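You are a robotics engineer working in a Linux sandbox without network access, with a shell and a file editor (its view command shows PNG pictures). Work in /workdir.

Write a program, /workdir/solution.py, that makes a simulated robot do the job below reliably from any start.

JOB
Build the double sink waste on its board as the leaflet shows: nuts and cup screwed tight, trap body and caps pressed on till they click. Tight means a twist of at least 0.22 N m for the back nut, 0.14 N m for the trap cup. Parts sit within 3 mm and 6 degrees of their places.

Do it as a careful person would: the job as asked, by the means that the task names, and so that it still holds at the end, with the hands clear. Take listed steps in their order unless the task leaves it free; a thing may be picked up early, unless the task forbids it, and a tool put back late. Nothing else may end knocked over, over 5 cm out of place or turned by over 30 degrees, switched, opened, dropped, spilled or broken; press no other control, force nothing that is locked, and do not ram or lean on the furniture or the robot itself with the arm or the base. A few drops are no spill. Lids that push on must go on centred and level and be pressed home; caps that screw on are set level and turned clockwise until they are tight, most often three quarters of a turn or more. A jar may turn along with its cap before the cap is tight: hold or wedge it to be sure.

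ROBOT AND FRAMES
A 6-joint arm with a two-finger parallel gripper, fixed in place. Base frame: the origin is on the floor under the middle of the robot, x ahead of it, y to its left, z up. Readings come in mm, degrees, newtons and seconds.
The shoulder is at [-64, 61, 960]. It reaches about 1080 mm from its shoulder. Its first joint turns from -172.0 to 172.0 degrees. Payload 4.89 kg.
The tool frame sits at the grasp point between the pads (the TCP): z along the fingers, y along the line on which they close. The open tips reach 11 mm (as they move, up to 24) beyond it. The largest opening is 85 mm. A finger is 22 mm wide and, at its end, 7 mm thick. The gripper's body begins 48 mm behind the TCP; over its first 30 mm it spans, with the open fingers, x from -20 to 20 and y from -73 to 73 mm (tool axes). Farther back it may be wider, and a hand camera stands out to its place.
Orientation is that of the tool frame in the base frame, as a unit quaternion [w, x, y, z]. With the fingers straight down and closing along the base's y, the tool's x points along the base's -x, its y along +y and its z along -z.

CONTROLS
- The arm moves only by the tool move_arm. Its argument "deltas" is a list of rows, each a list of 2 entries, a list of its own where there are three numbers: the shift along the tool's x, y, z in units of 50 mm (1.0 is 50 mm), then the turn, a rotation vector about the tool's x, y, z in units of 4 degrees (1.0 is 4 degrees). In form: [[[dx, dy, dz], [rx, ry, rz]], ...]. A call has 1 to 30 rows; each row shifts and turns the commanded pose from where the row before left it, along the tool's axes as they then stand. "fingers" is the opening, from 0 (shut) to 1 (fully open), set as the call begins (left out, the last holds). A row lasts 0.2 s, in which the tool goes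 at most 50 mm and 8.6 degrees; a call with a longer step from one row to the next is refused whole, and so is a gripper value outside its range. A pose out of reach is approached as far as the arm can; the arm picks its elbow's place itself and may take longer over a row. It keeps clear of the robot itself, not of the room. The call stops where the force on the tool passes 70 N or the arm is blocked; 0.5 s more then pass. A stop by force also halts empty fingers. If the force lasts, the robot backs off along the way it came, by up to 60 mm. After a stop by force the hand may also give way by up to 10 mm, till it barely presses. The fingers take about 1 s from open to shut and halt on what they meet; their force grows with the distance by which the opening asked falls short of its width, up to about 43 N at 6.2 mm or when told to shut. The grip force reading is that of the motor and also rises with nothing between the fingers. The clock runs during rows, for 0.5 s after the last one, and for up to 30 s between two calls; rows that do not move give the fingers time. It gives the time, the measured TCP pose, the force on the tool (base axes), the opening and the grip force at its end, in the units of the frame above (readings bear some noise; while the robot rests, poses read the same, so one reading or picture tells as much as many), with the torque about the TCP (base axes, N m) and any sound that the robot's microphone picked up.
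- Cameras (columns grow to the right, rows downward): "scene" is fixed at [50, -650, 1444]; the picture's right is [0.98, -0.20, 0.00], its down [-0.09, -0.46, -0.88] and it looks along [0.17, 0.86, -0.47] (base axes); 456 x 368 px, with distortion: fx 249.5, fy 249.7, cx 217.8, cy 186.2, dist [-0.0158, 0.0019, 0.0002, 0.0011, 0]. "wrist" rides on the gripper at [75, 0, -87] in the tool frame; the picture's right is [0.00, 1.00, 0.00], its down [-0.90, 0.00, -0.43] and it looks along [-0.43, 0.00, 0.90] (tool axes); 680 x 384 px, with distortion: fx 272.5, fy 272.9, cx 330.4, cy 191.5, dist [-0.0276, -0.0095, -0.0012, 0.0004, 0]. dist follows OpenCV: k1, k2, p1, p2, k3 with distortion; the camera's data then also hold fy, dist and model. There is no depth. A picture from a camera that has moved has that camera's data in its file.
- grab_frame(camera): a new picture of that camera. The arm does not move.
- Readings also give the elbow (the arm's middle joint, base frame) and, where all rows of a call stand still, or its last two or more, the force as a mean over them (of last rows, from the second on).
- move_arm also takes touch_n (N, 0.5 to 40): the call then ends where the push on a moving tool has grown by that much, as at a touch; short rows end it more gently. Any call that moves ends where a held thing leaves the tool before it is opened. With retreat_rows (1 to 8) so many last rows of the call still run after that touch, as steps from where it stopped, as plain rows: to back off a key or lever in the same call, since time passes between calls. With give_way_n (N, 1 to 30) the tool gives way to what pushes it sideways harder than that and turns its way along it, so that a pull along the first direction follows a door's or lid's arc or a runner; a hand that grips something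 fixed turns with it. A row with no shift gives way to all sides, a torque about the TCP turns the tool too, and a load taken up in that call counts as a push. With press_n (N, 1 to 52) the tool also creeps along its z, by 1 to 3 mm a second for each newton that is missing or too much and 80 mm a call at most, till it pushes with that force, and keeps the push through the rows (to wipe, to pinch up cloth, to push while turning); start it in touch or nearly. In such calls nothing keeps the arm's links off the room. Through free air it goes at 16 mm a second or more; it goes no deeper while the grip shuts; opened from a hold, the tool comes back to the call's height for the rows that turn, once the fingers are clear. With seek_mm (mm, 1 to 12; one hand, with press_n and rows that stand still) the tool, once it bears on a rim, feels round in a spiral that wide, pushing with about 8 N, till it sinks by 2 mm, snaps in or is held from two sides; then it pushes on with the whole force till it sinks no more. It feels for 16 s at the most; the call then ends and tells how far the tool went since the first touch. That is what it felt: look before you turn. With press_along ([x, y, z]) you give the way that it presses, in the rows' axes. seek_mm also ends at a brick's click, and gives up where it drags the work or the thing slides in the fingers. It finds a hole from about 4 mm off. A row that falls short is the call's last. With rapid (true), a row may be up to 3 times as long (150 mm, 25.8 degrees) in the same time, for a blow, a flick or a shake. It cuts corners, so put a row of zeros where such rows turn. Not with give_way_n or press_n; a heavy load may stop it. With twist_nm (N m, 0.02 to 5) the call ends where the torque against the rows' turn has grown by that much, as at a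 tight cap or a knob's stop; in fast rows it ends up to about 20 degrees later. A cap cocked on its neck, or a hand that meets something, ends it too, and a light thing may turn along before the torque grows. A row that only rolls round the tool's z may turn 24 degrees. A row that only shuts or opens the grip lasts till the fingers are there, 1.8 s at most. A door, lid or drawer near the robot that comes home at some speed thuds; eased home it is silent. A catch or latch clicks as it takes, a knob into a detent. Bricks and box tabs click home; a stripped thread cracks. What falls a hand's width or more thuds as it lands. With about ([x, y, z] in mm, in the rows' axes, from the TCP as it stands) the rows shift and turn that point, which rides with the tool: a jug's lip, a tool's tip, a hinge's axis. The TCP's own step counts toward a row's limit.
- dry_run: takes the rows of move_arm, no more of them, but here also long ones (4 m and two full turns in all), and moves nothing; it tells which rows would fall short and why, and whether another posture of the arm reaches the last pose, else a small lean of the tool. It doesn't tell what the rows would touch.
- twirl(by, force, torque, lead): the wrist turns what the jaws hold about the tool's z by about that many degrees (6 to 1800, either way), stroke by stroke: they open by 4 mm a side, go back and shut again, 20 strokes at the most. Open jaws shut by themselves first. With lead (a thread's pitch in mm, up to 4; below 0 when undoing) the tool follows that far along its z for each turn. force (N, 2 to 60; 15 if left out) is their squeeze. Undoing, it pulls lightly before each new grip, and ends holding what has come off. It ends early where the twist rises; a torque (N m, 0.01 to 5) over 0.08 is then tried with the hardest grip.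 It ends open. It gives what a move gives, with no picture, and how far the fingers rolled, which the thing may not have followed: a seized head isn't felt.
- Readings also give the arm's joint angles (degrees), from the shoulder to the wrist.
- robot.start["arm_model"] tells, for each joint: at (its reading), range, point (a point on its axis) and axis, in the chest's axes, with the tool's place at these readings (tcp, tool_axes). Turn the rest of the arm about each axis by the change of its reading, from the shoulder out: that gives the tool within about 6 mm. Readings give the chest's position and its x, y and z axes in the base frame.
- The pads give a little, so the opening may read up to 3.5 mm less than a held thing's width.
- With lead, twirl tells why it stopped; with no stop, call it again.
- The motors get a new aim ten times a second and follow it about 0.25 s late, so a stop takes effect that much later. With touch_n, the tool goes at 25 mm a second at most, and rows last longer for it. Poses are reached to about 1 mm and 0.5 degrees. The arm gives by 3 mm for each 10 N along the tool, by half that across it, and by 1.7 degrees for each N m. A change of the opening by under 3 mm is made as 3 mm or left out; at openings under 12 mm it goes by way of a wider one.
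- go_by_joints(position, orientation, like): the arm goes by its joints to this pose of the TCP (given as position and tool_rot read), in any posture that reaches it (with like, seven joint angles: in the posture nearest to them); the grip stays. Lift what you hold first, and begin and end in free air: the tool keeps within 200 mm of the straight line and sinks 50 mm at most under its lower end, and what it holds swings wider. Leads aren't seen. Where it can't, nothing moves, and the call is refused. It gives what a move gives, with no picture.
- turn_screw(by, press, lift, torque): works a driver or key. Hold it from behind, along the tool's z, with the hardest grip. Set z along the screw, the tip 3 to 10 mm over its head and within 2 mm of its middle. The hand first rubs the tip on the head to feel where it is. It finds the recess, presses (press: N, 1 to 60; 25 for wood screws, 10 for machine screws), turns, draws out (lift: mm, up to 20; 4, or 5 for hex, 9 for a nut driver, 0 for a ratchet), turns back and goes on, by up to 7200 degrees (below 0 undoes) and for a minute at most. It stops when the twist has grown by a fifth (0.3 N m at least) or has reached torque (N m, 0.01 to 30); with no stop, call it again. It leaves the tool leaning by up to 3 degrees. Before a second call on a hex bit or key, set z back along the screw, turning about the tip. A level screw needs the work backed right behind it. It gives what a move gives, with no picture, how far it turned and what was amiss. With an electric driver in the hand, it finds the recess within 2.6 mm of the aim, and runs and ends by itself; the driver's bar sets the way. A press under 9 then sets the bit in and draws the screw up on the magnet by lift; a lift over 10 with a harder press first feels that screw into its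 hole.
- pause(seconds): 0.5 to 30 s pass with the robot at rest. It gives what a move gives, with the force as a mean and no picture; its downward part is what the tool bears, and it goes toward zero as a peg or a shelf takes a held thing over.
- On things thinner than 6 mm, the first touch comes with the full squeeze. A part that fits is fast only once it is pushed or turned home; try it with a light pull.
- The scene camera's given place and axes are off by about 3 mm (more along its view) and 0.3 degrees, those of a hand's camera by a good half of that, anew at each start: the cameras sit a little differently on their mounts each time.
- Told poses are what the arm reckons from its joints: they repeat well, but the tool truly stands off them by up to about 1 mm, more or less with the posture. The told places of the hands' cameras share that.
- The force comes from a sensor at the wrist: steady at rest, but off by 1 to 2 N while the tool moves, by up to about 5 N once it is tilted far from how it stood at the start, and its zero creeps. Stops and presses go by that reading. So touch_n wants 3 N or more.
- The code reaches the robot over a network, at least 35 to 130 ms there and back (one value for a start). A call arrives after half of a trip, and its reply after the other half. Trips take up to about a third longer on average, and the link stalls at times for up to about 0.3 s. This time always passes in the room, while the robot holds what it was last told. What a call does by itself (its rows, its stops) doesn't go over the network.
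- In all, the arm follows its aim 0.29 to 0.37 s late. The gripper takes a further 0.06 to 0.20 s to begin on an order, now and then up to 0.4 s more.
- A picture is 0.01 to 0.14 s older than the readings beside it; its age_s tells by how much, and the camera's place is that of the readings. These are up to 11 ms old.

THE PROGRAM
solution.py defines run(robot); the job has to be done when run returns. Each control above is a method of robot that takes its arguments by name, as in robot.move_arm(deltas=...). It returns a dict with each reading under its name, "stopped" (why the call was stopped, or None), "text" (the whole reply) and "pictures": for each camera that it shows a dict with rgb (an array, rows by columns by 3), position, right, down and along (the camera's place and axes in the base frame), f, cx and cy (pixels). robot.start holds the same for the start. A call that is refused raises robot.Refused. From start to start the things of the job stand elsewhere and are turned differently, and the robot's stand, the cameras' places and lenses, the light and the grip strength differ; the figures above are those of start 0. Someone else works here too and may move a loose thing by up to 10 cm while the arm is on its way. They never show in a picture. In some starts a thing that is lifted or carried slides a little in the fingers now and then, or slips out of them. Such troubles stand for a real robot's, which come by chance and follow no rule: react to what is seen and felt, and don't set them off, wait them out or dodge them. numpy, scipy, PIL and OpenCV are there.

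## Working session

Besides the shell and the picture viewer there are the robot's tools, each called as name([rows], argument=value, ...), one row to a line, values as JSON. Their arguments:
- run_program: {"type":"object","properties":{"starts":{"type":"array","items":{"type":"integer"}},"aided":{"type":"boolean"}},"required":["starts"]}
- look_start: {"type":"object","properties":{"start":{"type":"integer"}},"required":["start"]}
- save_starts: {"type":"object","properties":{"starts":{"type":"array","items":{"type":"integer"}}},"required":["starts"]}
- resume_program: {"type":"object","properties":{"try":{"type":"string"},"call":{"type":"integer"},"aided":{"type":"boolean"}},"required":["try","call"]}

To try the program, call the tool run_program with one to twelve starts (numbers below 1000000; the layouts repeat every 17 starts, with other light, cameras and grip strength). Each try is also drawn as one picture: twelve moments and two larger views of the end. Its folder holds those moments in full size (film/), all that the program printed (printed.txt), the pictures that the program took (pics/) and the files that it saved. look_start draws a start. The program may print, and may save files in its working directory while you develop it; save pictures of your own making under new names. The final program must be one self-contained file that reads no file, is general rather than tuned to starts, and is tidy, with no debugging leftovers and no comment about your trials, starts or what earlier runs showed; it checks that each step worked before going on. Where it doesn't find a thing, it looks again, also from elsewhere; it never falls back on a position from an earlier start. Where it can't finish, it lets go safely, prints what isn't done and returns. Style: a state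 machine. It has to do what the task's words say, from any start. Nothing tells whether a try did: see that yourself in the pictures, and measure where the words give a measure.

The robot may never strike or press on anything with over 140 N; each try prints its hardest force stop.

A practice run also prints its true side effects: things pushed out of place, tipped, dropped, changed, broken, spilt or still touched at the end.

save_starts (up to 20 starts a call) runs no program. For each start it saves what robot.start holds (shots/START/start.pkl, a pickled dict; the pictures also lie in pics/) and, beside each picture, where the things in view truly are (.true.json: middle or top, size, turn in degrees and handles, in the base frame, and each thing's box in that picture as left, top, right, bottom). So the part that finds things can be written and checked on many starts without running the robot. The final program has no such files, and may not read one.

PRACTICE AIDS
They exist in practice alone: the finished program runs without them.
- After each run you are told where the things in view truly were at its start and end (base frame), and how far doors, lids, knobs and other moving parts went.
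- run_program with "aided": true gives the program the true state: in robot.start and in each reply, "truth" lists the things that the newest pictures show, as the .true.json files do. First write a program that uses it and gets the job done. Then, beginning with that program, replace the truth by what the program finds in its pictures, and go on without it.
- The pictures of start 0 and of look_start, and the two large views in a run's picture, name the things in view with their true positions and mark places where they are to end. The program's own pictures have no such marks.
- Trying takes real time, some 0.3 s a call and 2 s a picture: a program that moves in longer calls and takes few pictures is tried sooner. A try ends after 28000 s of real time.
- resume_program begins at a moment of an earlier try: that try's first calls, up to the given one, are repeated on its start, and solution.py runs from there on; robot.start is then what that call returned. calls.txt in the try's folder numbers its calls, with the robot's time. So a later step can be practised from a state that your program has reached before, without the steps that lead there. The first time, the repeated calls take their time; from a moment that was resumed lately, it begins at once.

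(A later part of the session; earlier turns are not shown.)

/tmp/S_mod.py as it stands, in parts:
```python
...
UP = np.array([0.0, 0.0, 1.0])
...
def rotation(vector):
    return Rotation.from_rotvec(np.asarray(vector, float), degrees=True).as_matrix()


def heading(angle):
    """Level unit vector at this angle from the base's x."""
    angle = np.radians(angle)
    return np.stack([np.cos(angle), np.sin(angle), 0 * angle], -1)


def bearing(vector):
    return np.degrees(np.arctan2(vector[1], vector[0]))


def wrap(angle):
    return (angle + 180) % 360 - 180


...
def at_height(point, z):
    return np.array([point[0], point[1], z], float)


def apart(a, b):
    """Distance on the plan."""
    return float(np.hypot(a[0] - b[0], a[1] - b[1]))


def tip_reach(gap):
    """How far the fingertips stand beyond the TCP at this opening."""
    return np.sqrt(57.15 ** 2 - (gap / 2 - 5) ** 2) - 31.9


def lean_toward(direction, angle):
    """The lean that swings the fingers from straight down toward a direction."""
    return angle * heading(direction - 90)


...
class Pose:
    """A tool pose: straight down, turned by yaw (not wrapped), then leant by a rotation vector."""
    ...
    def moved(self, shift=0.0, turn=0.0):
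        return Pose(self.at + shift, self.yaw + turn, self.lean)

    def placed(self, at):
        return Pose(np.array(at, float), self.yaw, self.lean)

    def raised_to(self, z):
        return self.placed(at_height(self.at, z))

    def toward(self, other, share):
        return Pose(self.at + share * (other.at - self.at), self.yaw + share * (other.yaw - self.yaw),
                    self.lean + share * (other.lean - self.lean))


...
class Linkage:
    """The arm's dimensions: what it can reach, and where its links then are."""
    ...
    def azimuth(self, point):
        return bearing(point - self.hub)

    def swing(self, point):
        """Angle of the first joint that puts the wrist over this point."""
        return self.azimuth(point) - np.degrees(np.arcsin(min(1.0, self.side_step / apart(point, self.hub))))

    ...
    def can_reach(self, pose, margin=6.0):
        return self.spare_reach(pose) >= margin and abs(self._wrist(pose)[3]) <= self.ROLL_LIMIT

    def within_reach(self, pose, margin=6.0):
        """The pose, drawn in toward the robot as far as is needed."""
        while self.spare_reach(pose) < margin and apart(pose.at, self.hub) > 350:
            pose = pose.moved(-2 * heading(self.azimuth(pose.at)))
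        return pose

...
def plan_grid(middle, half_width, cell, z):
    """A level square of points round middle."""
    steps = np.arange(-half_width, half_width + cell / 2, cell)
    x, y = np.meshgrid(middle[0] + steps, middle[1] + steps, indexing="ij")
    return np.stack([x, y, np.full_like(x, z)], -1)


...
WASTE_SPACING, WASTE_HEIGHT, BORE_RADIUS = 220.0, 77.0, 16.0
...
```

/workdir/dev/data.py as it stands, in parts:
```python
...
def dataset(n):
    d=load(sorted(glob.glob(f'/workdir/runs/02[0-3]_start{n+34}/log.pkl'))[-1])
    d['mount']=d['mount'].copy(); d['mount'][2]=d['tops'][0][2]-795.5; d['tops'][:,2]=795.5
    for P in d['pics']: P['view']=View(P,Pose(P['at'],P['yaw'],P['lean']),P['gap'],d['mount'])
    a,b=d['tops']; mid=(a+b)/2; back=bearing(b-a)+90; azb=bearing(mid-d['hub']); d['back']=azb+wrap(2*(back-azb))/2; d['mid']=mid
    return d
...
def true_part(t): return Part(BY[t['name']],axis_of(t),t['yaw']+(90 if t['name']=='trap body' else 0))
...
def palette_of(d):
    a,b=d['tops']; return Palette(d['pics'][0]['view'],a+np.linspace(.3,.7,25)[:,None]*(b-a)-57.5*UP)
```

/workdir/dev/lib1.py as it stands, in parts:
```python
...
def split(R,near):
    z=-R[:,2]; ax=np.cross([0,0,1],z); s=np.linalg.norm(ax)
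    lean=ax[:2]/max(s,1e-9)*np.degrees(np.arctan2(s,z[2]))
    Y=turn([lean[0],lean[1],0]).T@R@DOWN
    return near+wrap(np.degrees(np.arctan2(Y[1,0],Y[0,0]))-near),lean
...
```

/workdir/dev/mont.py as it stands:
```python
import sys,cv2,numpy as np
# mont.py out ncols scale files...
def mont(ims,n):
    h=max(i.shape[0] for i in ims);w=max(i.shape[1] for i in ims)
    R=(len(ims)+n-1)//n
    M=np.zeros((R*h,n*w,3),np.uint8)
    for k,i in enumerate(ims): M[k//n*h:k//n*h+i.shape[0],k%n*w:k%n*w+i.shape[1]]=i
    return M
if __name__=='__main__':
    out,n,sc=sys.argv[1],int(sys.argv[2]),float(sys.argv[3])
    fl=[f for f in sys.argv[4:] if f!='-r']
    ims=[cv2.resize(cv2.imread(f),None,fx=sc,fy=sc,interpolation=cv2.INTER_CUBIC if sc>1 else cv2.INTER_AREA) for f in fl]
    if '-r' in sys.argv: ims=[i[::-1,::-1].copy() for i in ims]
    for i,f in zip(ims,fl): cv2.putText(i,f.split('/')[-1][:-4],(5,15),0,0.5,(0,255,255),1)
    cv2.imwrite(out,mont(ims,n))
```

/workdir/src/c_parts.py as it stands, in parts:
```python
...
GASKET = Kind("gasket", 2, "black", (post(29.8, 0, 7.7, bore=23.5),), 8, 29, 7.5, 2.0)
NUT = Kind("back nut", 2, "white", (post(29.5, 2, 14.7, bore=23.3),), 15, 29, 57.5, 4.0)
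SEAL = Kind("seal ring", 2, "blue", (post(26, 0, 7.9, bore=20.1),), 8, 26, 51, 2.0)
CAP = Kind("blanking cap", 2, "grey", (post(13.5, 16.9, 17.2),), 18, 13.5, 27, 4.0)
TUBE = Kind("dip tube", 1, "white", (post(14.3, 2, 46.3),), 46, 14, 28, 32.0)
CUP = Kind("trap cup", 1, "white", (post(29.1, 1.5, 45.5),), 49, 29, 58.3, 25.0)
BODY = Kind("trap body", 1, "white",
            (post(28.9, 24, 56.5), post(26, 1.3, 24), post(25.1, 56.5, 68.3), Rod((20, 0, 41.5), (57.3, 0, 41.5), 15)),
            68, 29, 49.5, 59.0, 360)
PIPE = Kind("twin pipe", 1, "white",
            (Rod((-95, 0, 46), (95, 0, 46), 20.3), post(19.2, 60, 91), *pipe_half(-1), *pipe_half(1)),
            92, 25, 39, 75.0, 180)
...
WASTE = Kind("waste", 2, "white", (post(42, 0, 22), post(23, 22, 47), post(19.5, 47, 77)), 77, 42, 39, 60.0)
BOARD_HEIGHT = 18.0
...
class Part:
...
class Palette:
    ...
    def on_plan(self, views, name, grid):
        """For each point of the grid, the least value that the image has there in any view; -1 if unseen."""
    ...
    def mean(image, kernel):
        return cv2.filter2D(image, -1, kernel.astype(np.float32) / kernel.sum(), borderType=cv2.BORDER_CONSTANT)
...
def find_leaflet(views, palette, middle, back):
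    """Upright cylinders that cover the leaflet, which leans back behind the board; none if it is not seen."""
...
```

```bash
cd /workdir; python - <<'E'
import sys; sys.path.insert(0,'dev')
from data import *
for n in range(17):
    d=dataset(n); hub=d['hub']; mid=d['mid']; back=d['back']
    print(n,'mid',mid[:2].round(),'r',round(apart(mid,hub)),'az',round(bearing(mid-hub)),'back',round(back))
    s=''
    for t in sorted(d['things'],key=lambda t:t['name']):
        if t['name']=='leaflet': continue
        p=true_part(t); l=(p.foot-mid)@rotation(back*UP)
        s+=' %s(%d,%d r%d%s)'%(t['name'].split()[-1][:3],l[0],l[1],apart(p.foot,hub),' y%d'%wrap(p.yaw-back) if p.kind.period else '')
    print('  ',s)
E
```

```text
0 mid [659. 400.] r 721 az 34 back 0
    nut(-62,318 r897) nut(-66,-307 r540) cap(-87,99 r715) cap(12,-257 r628) tub(85,-176 r720) gas(-82,178 r776) gas(-111,-68 r590) rin(-143,21 r621) rin(-131,-151 r530) bod(88,247 r944 y-75) cup(171,-279 r779) pip(114,20 r828 y81)
1 mid [710. 350.] r 738 az 28 back 0
    nut(-24,215 r843) nut(63,-227 r724) cap(-89,76 r704) cap(-135,185 r742) tub(-98,-100 r605) gas(-5,294 r911) gas(-74,-262 r581) rin(-142,310 r832) rin(-103,-173 r574) bod(121,302 r1010 y-164) cup(121,-346 r770) pip(107,-32 r821 y-83)
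2 mid [661. 300.] r 672 az 27 back 0
    nut(-148,163 r647) nut(-129,-89 r516) cap(-100,11 r589) cap(-127,84 r609) tub(125,-350 r727) gas(-107,329 r800) gas(-107,-362 r496) rin(-91,246 r747) rin(-88,-207 r520) bod(80,342 r936 y-30) cup(8,-379 r614) pip(108,86 r807 y-84)
3 mid [711. 201.] r 681 az 17 back 0
    nut(-98,258 r717) nut(79,-323 r740) cap(-161,91 r569) cap(-105,16 r586) tub(-152,-256 r500) gas(-122,-61 r545) gas(94,-223 r745) rin(11,360 r867) rin(-144,-157 r507) bod(155,268 r932 y143) cup(-44,-240 r607) pip(113,45 r802 y-85)
4 mid [710. 249.] r 696 az 21 back 0
    nut(-29,356 r866) nut(104,-276 r754) cap(-99,-101 r569) cap(-6,200 r784) tub(90,-163 r744) gas(-110,290 r762) gas(-108,136 r664) rin(-131,-4 r573) rin(-1,-322 r652) bod(87,252 r891 y140) cup(208,-260 r858) pip(111,6 r802 y-90)
5 mid [609. 251.] r 603 az 25 back 0
    nut(-6,286 r762) nut(216,-310 r768) cap(-162,62 r496) cap(81,-225 r631) tub(-118,-17 r488) gas(-130,171 r593) gas(35,-355 r594) rin(-96,280 r697) rin(-138,-162 r420) bod(148,303 r890 y-7) cup(6,-243 r555) pip(115,-19 r702 y-95)
6 mid [610. 300.] r 627 az 29 back 0
    nut(171,333 r960) nut(-53,-213 r504) cap(-105,-129 r476) cap(108,-114 r684) tub(219,-267 r770) gas(111,236 r851) gas(171,-350 r723) rin(-162,157 r599) rin(-103,-13 r530) bod(-5,368 r861 y130) cup(70,-234 r624) pip(-5,65 r655 y3)
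7 mid [760. 349.] r 782 az 27 back 0
    nut(-59,236 r867) nut(-122,-369 r577) cap(-129,-26 r655) cap(-125,51 r700) tub(117,-350 r817) gas(-158,191 r765) gas(-67,-249 r639) rin(-109,375 r934) rin(-178,-160 r554) bod(76,322 r1026 y-176) cup(2,-340 r702) pip(105,65 r905 y-89)
8 mid [710. 301.] r 717 az 25 back 0
    nut(38,221 r864) nut(118,-263 r770) cap(-183,-144 r492) cap(-129,-200 r530) tub(39,-236 r693) gas(-132,59 r630) gas(65,-363 r718) rin(-87,211 r761) rin(-117,-99 r569) bod(25,360 r945 y-143) cup(-138,-310 r512) pip(117,-35 r812 y-83)
9 mid [ 502. -502.] r 669 az -49 back -45
    nut(119,261 r816) nut(-103,-408 r722) cap(-100,-60 r576) cap(-135,228 r564) tub(-123,-251 r618) gas(-67,375 r685) gas(-146,-147 r554) rin(-122,39 r545) rin(0,-372 r786) bod(-39,200 r647 y-23) cup(97,-238 r815) pip(106,13 r774 y-93)
10 mid [710. 400.] r 764 az 32 back 0
    nut(11,247 r925) nut(-158,-343 r495) cap(-136,22 r665) cap(-100,-65 r643) tub(-81,-298 r578) gas(7,381 r1021) gas(-127,144 r755) rin(-149,249 r819) rin(6,-282 r667) bod(172,282 r1068 y-155) cup(129,-226 r799) pip(124,-1 r871 y94)
11 mid [759. 249.] r 742 az 20 back 0
    nut(30,206 r860) nut(-127,34 r638) cap(-85,-124 r626) cap(31,-312 r733) tub(-40,-410 r678) gas(-85,370 r872) gas(-58,-282 r641) rin(-179,183 r676) rin(-137,-288 r563) bod(180,329 r1053 y135) cup(130,-197 r831) pip(119,-7 r853 y-84)
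12 mid [760. 400.] r 806 az 30 back 0
    nut(33,306 r1017) nut(80,-423 r781) cap(-86,45 r757) cap(-130,119 r770) tub(76,-236 r794) gas(-135,-40 r668) gas(2,-239 r721) rin(118,186 r1006) rin(-114,-175 r626) bod(-88,337 r957 y59) cup(-115,-311 r591) pip(120,-9 r908 y-85)
13 mid [660. 300.] r 671 az 27 back 0
    nut(82,330 r929) nut(87,-411 r696) cap(-168,52 r557) cap(54,-300 r655) tub(-10,-323 r590) gas(-88,346 r825) gas(-113,117 r641) rin(-38,212 r760) rin(-133,-18 r545) bod(-122,235 r717 y-112) cup(111,-98 r740) pip(73,104 r786 y-83)
14 mid [710. 200.] r 680 az 17 back 0
    nut(94,223 r855) nut(88,-373 r759) cap(12,226 r787) cap(-70,-345 r597) tub(61,-299 r718) gas(-112,173 r653) gas(-122,19 r571) rin(-138,356 r755) rin(-134,-135 r519) bod(76,339 r904 y78) cup(68,-214 r718) pip(112,25 r795 y-91)
15 mid [660. 301.] r 671 az 27 back 0
    nut(-129,108 r623) nut(155,-302 r755) cap(-178,194 r650) cap(-105,248 r739) tub(47,-334 r648) gas(22,292 r859) gas(-139,-99 r502) rin(-58,362 r855) rin(-91,-328 r509) bod(165,243 r938 y98) cup(-117,-192 r494) pip(96,-16 r752 y-90)
16 mid [710. 300.] r 716 az 25 back 0
    nut(116,336 r997) nut(-107,-193 r553) cap(-69,151 r736) cap(-108,-106 r575) tub(-138,-274 r512) gas(-146,105 r647) gas(84,-242 r737) rin(32,263 r885) rin(181,-263 r832) bod(-86,223 r769 y-8) cup(-13,-227 r641) pip(107,5 r817 y-86)
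```

```bash
cd /workdir; cat > src/d_plan.py <<'E'

# ---------------------------------------------------------------- planning

PAD_HALF_WIDTH = 11.0
GASKET_WALL = 25.0
ROOM_ROUND_PART = 13.5


@dataclass(frozen=True)
class Fit:
    """How a kind of part goes on. Levels are those of its foot above the table."""
    kind: Kind
    sides: tuple        # its seats, along the board from the middle
    home: float         # level when it is home
    rest: float         # level at which it first comes to rest
    entry: float        # level at which it passes the top of what it goes on
    feel_gap: float     # opening at which the fingertips land on its top
    push: float = 0.0
    clicks: bool = False
    torque: float = 0.0


LEAFLET = (Fit(GASKET, (-110, 110), 22, 75.8, 77, 50),
           Fit(NUT, (-110, 110), 30, 36.5, 77, 50, torque=0.4),
           Fit(SEAL, (-110, 110), 47, 47, 77, 43, push=12),
           Fit(PIPE, (0,), 55, 55, 77, 28, push=20),
           Fit(CAP, (-68, 68), 126, 127, 140, 13, push=22, clicks=True),
           Fit(BODY, (0,), 126, 127.3, 147, 39, push=32, clicks=True),
           Fit(TUBE, (0,), 174, 174, 194, 18, push=15),
           Fit(CUP, (0,), 182, 189, 220, 20, torque=0.22))


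@dataclass(eq=False)
class Grip:
    """A part, and the tool's pose at which the fingers hold it there."""
    part: Part
    pose: Pose

    def pose_for(self, foot, turn=0.0):
        """The tool's pose that brings the part to this foot, turned by so much."""
        return self.pose.moved(turn=turn).placed(foot + rotation(turn * UP) @ (self.pose.at - self.part.foot))

    def part_at(self, pose):
        turn = pose.yaw - self.pose.yaw
        return Part(self.part.kind, pose.at + rotation(turn * UP) @ (self.part.foot - self.pose.at), self.part.yaw + turn)


def grip_pose(part, yaw, lean=0.0):
    """The pose that grips the part. A leaning hand has its camera on top and grips near the pads' lower corner."""
    kind = part.kind
    pose = Pose(np.zeros(3), yaw, lean_toward(yaw + 180, lean))
    corner = pose.axes @ (-PAD_HALF_WIDTH, 0, tip_reach(kind.width))
    inset = min(PAD_HALF_WIDTH, 2 / np.tan(np.radians(lean + 0.01)))
    aside = GASKET_WALL if kind is GASKET else 0
    return pose.placed(part.foot + kind.grip_level * UP - corner + inset * heading(yaw) + aside * heading(yaw + 90))


def hover(pose, kind):
    """The pose from which the fingers go down round a part."""
    return pose.moved((kind.height - kind.grip_level + 22) * UP)


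def clearance(balls, pillars):
    beside = np.linalg.norm(balls[:, None, :2] - pillars[:, :2], axis=-1) - pillars[:, 3]
    above = balls[:, None, 2] - pillars[:, 2]
    distance = np.where((beside > 0) & (above > 0), np.hypot(beside, above), np.maximum(beside, above))
    return (distance - balls[:, None, 3]).min()


class Scene:
    """What is known to stand on the table, and the moves that keep clear of it."""

    def __init__(self, linkage, tops):
        self.linkage = linkage
        self.table = tops[0][2] - WASTE_HEIGHT
        self.middle = at_height(tops.mean(0), self.table)
        outward = linkage.azimuth(self.middle)
        self.back = outward + wrap(2 * (bearing(tops[1] - tops[0]) + 90 - outward)) / 2
        self.wastes = [Part(WASTE, at_height(top, self.table)) for top in tops]
        self.built, self.loose = list(self.wastes), []
        self.board = np.array([(*self.point(depth, side, BOARD_HEIGHT), 12)
                               for depth in range(-40, 41, 20) for side in range(-150, 151, 20)])
        self.leaflet = np.zeros((0, 4))
        self.edge = None

    def point(self, depth=0.0, side=0.0, level=0.0):
        return self.middle + depth * heading(self.back) + side * heading(self.back + 90) + level * UP

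    def seat(self, fit, side):
        return Part(fit.kind, self.point(0, side, fit.home), self.back + (90 if fit.kind is PIPE else 0))

    def parts(self, but=None):
        return [part for part in self.built + self.loose if part is not but]

    def pillars(self, but=None):
        return np.vstack([self.board, self.leaflet] + [part.pillars() for part in self.parts(but)])

    def room_to_edge(self, point):
        return cv2.pointPolygonTest(self.edge, (float(point[0]), float(point[1])), True)

    def in_the_way(self, part):
        """Whether a loose part stands where the hand has yet to work round a waste."""
        if sum(built.kind is SEAL for built in self.built) == SEAL.count:
            return False
        nuts = [Part(NUT, waste.foot + 30 * UP) for waste in self.wastes]
        hands = [self.linkage.balls(grip_pose(nut, yaw), 72) for nut in nuts for yaw in range(0, 360, 20)]
        return clearance(np.vstack(hands), part.pillars()) < 5

    def yaws_at(self, point, spacing=10):
        return self.linkage.swing(point) + np.arange(-160, 161, spacing)

    def plan_grip(self, part, seat=None, leans=(0,)):
        """Yaw and lean of a grip with room round the hand, from which the seat can be reached; or None."""
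        kind, pillars = part.kind, self.pillars(but=part)
        outward = self.linkage.azimuth(part.foot)
        for lean in leans:
            if lean:
                yaws = [outward + way * 180 + skew for way in (-1, 1) for skew in range(-50, 51, 5)]
            elif kind is PIPE:
                yaws = [part.yaw + 90 + half_turn for half_turn in range(-540, 541, 180)]
            else:
                yaws = self.yaws_at(part.foot)
            options = []
            for yaw in yaws:
                pose = grip_pose(part, yaw, lean)
                if not (self.linkage.can_reach(pose) and self.linkage.can_reach(hover(pose, kind))):
                    continue
                if seat and kind.period and not self.turns_to(Grip(part, pose), seat):
                    continue
                room = clearance(self.linkage.balls(pose, kind.width + ROOM_ROUND_PART), pillars)
                options.append((min(room, 25) - abs(wrap(yaw - outward - 180 * bool(lean))) / 40, room, yaw))
            if options and max(options)[1] > (8 if lean else 1):
                return max(options)[2], lean
        return None

    def turns_to(self, grip, seat):
        """The turns of the hand with which it can bring the gripped part to its seat."""
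        period = seat.kind.period or 20
        first = (seat.yaw - grip.part.yaw) % period if seat.kind.period else 0
        return [turn for turn in first + np.arange(-360, 360, period)
                if self.linkage.can_reach(grip.pose_for(seat.foot + 50 * UP, turn))]

    def plan_turn(self, grip, seat):
        """The turn that leaves the hand enough room at the seat, with the least turning."""
        pillars = np.vstack([self.leaflet] + [part.pillars() for part in self.parts(but=grip.part)
                                              if apart(part.foot, seat.foot) > 5])

        def merit(turn):
            balls = self.linkage.balls(grip.pose_for(seat.foot, turn), seat.kind.width + ROOM_ROUND_PART)
            return min(clearance(balls, pillars), 15) - abs(turn) / 100
        return max(self.turns_to(grip, seat), key=merit)

    def plan_spot(self, grip):
        """Foot and turn for the nearest free place on the table from which the part is easy to take; or None."""
        part, kind = grip.part, grip.part.kind
        pillars = self.pillars(but=part)
        points = plan_grid(self.middle, 480, 15, self.table).reshape(-1, 3)
        turns = (0, -45, 45, -90, 90) if kind is PIPE and not grip.pose.lean.any() else (0,)
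        for foot in points[np.argsort(np.linalg.norm(points - part.foot, axis=1))]:
            if self.room_to_edge(foot) < 70 or not self.linkage.can_reach(Pose(foot + 150 * UP, 0), 20):
                continue
            for turn in turns:
                spot, pose = Part(kind, foot, part.yaw + turn), grip.pose_for(foot, turn)
                plan = spot.pillars()
                plan[:, 2] = self.table
                if (clearance(plan, pillars) > 22 and min(map(self.room_to_edge, plan)) > 60
                        and self.linkage.can_reach(pose) and not self.in_the_way(spot)
                        and clearance(self.linkage.balls(pose, kind.width + ROOM_ROUND_PART), pillars) > 10):
                    return foot, turn
        return None

    def plan_route(self, start, goal, gap, grip=None):
        """Poses that lead up from start, across at a height that clears everything, and down to the goal."""
        pillars = self.pillars(but=grip and grip.part)

        def needed_rise(pose):
            shapes = self.linkage.balls(pose, gap)
            shapes[:, 2] -= shapes[:, 3]
            if grip:
                load = grip.part_at(pose)
                shapes = np.vstack([shapes, load.pillars() * (1, 1, 0, 1) + (0, 0, load.foot[2], 0)])
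            near = np.linalg.norm(shapes[:, None, :2] - pillars[:, :2], axis=-1) < shapes[:, None, 3] + pillars[:, 3] + 14
            return np.max((pillars[:, 2] + 14 - shapes[:, None, 2])[near], initial=0)

        def route_through(stops):
            z = max(start.at[2], goal.at[2])
            while True:
                route = [self.linkage.within_reach(stop.raised_to(z)) for stop in stops]
                rise = max(needed_rise(a.toward(b, share)) for a, b in zip(route, route[1:])
                           for share in np.linspace(0, 1, 2 + int(apart(a.at, b.at) / 20 + abs(a.yaw - b.yaw) / 15)))
                if rise < 1 or z > self.table + 400:
                    return route
                z += min(rise, 60)

        route = route_through([start, goal])
        if route[0].at[2] > max(start.at[2], goal.at[2], self.table + 150) + 30:
            half_way = start.toward(goal, 0.5)
            detours = [route_through([start, half_way.moved(-distance * heading(self.back)), goal])
                       for distance in (100, 200)]
            route = min([route] + detours, key=lambda route: route[0].at[2] + 10 * len(route))
        return route + [goal]
E
cat > /tmp/pl.py <<'E'
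import sys,time; sys.path.insert(0,'/workdir/dev')
from data import *
for n in range(17):
    d=dataset(n); st=pickle.load(open(f'/workdir/shots/{n}/start.pkl','rb')); K=Linkage(st); t0=time.time()
    tops=d['tops'].copy(); tops[:,2]=797; S=Scene(K,tops)
    V=[P['view'] for P in d['pics'] if P['tag'] in('survey','over')]; pal=palette_of(d)
    S.leaflet=find_leaflet(V,pal,S.middle,S.back)
    S.edge=find_table_edge(V,pal,S.middle)
    S.loose=[true_part(t) for t in d['things'] if t['name']!='leaflet']; s=''
    E=(np.c_[S.edge[:,0],np.zeros(len(S.edge))]-S.middle)@rotation(S.back*UP); s+=' edge %s %s'%(E.min(0)[:2].round(),E.max(0)[:2].round())
    for p in list(S.loose):
        g=S.plan_grip(p); w=S.in_the_way(p)
        if g is None or w:
            g=S.plan_grip(p,leans=(0,10,15,20,25,30,35,40,45,50,55))
            s+=f'\n    {p.kind.name} way={w} {g and (round(g[0]),g[1])}'
            if g:
                G=Grip(p,grip_pose(p,*g)); s+=' room %.0f'%clearance(K.balls(G.pose,p.kind.width+13),S.pillars(p)); sp=S.plan_spot(G)
                if sp is None: s+=' NO SPOT'; continue
                R=S.plan_route(hover(G.pose,p.kind),G.pose_for(sp[0]+20*UP,sp[1]),p.kind.width,G)
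                s+=' from %s to %s %d z %.0f n%d'%(((p.foot-S.middle)@rotation(S.back*UP))[:2].round(),((sp[0]-S.middle)@rotation(S.back*UP))[:2].round(),sp[1],R[0].at[2],len(R)); p.foot=sp[0]; p.yaw+=sp[1]
    s+='\n   '
    for f in LEAFLET:
        for side in f.sides:
            seat=S.seat(f,side); p=min([p for p in S.loose if p.kind is f.kind],key=lambda p:apart(p.foot,seat.foot))
            g=S.plan_grip(p,seat)
            if g is None: s+=' NOGRIP '+p.kind.name; continue
            G=Grip(p,grip_pose(p,*g)); tn=S.plan_turn(G,seat)
            R=S.plan_route(hover(G.pose,p.kind),G.pose_for(at_height(seat.foot,720+f.entry+14),tn),p.kind.width,G)
            s+=' %s r%.0f +%.0f%s'%(p.kind.name.split()[-1][:3],clearance(K.balls(G.pose,p.kind.width+13),S.pillars(p)),R[0].at[2]-R[-1].at[2],'d' if len(R)>3 else '')
            S.loose.remove(p); S.built.append(seat)
    print(n,'%.0fs'%(time.time()-t0),s,flush=True)
E
cat >> src/c_parts.py <<'E'


def find_table_edge(views, palette, middle):
    """The outline of the table's top on the plan, as far as it is seen."""
    grid = plan_grid(middle, 640, 8, middle[2])
    plan = palette.on_plan(views, "not table", grid)
    bare = (plan >= 0) & (plan < 0.1) & (palette.on_plan(views, "black area", grid) < 0.1)
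    labels, _ = ndimage.label(ndimage.binary_opening(bare, np.ones((3, 3))))
    largest = np.bincount(labels[labels > 0]).argmax()
    return cv2.convexHull(grid[labels == largest][:, :2].astype(np.float32))
E
ls shots | head -30; export OMP_NUM_THREADS=1 OPENBLAS_NUM_THREADS=1; timeout 550 python /tmp/pl.py
```

```text
0
1
10
11
12
13
14
15
16
2
3
4
5
6
7
8
9
0 7s  edge [-216. -512.] [384. 640.]
    trap body way=False (-132, 10) room 67 from [ 88. 248.] to [  90. -255.] 0 z 893 n4
    gas r26 +0 gas r35 +0 nut r59 +0 nut r112 +0 rin r61 +0 rin r55 +0 pip r71 +0 cap r23 +6 cap r37 +6 bod r30 +0 tub r24 +0 cup r29 +0
1 5s  edge [-216. -512.] [384. 640.]
    trap body way=False (-135, 25) room 66 from [121. 302.] to [ 210. -270.] 0 z 903 n4
    gas r28 +0 gas r47 +0 nut r27 +0 nut r25 +0 rin r27 +0 rin r80 +0 pip r73 +0 cap r26 +6 cap r54 +0 bod r25 +0 tub r33 +0 cup r98 +0
2 4s  edge [-209. -512.] [384. 640.]
    trap body way=False (-132, 10) room 90 from [ 81. 342.] to [ 45. 315.] 0 z 833 n3
    gas r74 +0 gas r56 +0 nut r48 +0 nut r28 +0 rin r33 +0 rin r49 +0 pip r65 +0 cap r27 +0 cap r50 +0 bod r106 +0 tub r48 +0 cup r153 +0
3 4s  edge [-208. -512.] [384. 640.]
    trap body way=False (-145, 10) room 36 from [155. 269.] to [120. 240.] 0 z 833 n3
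    gas r27 +0 gas r39 +0 nut r66 +0 nut r57 +0 rin r25 +0 rin r29 +0 pip r74 +0 cap r35 +0 cap r85 +0 bod r49 +0 tub r67 +0 cup r37 +0
4 4s  edge [-208. -512.] [384. 640.]
    gas r50 +0 gas r65 +0 nut r35 +0 nut r25 +0 rin r40 +0 rin r103 +0 pip r67 +0 cap r32 +0 cap r25 +0 bod r69 +0 tub r24 +0 cup r27 +0
5 3s  edge [-208. -512.] [377. 640.]
    gas r31 +0 gas r63 +0 nut r25 +0 nut r34 +0 rin r73 +0 rin r81 +0 pip r69 +0 cap r35 +0 cap r29 +0 bod r56 +0 tub r47 +0 cup r40 +0
6 9s  edge [-208. -512.] [376. 640.]
    twin pipe way=True (94, 0) room 20 from [-5. 65.] to [-45. 285.] -45 z 909 n3
    back nut way=False (-134, 10) room 66 from [172. 333.] to [105. 135.] 0 z 783 n3
    gas r25 +0 gas r26 +0 nut r31 +0 nut r27 +0 rin r29 +0 rin r69 +0 pip r54 +0 cap r22 +0 cap r32 +6 bod r128 +0 tub r10 +0 cup r37 +0
7 5s  edge [-216. -512.] [376. 640.]
    seal ring way=False (-124, 10) room 66 from [-110.  376.] to [-135.  330.] 0 z 773 n3
    trap body way=False (-134, 30) room 81 from [ 77. 323.] to [ 105. -195.] 0 z 894 n4
    gas r42 +0 gas r72 +0 nut r80 +0 nut r36 +0 rin r86 +0 rin r138 +0 pip r73 +0 cap r34 +0 cap r49 +0 bod r54 +0 tub r75 +0 cup r124 +0
8 3s  edge [-208. -512.] [376. 640.]
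    trap body way=False (-131, 10) room 92 from [ 26. 361.] to [-15. 315.] 0 z 833 n3
    gas r72 +0 gas r37 +0 nut r34 +0 nut r32 +0 rin r44 +0 rin r29 +0 pip r69 +0 cap r32 +0 cap r82 +6 bod r118 +0 tub r43 +0 cup r135 +0
9 3s  edge [-204. -515.] [379. 668.]
    trap body way=True (-33, 0) room 32 from [-39. 201.] to [-32. 223.] 0 z 837 n3
    gas r33 +0 gas r86 +0 nut r43 +0 nut r51 +0 rin r42 +0 rin r74 +0 pip r71 +0 cap r32 +0 cap r55 +0 bod r35 +0 tub r89 +0 cup r46 +0
10 6s  edge [-216. -512.] [376. 640.]
    gasket way=False (-125, 30) room 48 from [  7. 382.] to [-75. 270.] 0 z 777 n3
    back nut way=False (204, 10) room 29 NO SPOT
    trap body way=False (-130, 45) room 25 from [172. 283.] to [ -60. -210.] 0 z 901 n3
    gas r42 +0 gas r26 +0 nut r52 +0 NOGRIP back nut rin r29 +0 rin r80 +0 pip r65 +0 cap r26 +0 cap r57 +0 bod r43 +0 tub r111 +0 cup r48 +0
11 4s  edge [-216. -512.] [376. 640.]
    trap body way=False (-137, 40) room 50 from [181. 329.] to [-45. 255.] 0 z 834 n3
    gas r44 +0 gas r36 +0 nut r49 +0 nut r22 +0 rin r98 +0 rin r89 +0 pip r69 +0 cap r22 +0 cap r60 +6 bod r71 +0 tub r190 +0 cup r42 +0
12 5s  edge [-216. -512.] [376. 640.]
    seal ring way=False (-124, 25) room 16 from [118. 186.] to [-60. 210.] 0 z 778 n3
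    back nut way=False (-116, 30) room 28 from [ 33. 306.] to [-135.  270.] 0 z 829 n3
    trap body way=False (-125, 10) room 69 from [-89. 338.] to [ 105. -300.] 0 z 893 n3
    gas r26 +0 gas r62 +0 nut r32 +0 nut r26 +0 rin r48 +0 rin r28 +0 pip r65 +0 cap r22 +6 cap r50 +0 bod r27 +0 tub r56 +0 cup r123 +0
13 4s  edge [-208. -512.] [384. 640.]
    twin pipe way=True (6, 0) room 44 from [ 74. 105.] to [105. 105.] 0 z 857 n3
    back nut way=False (-132, 10) room 41 from [ 83. 331.] to [ 45. 315.] 0 z 779 n3
    gas r29 +0 gas r42 +0 nut r57 +0 nut r31 +0 rin r28 +0 rin r23 +0 pip r72 +0 cap r74 +0 cap r38 +6 bod r81 +0 tub r121 +0 cup r23 +0
14 5s  edge [-208. -512.] [376. 640.]
    gas r62 +0 gas r57 +0 nut r27 +0 nut r27 +0 rin r72 +0 rin r127 +0 pip r65 +0 cap r92 +0 cap r29 +0 bod r85 +0 tub r27 +0 cup r25 +0
15 5s  edge [-208. -512.] [376. 640.]
    trap body way=False (195, 10) room 28 from [165. 243.] to [120. 225.] 0 z 833 n3
    gas r40 +0 gas r32 +0 nut r26 +0 nut r35 +0 rin r48 +0 rin r90 +0 pip r69 +0 cap r64 +6 cap r65 +0 bod r41 +0 tub r131 +0 cup r67 +0
16 5s  edge [-208. -512.] [376. 640.]
    back nut way=False (-135, 20) room 72 from [117. 337.] to [-105.   30.] 0 z 838 n3
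    gas r41 +0 gas r51 +0 nut r27 +0 nut r29 +0 rin r29 +0 rin r38 +0 pip r74 +0 cap r38 +0 cap r5 +0 bod r57 +0 tub r90 +0 cup r25 +0
```

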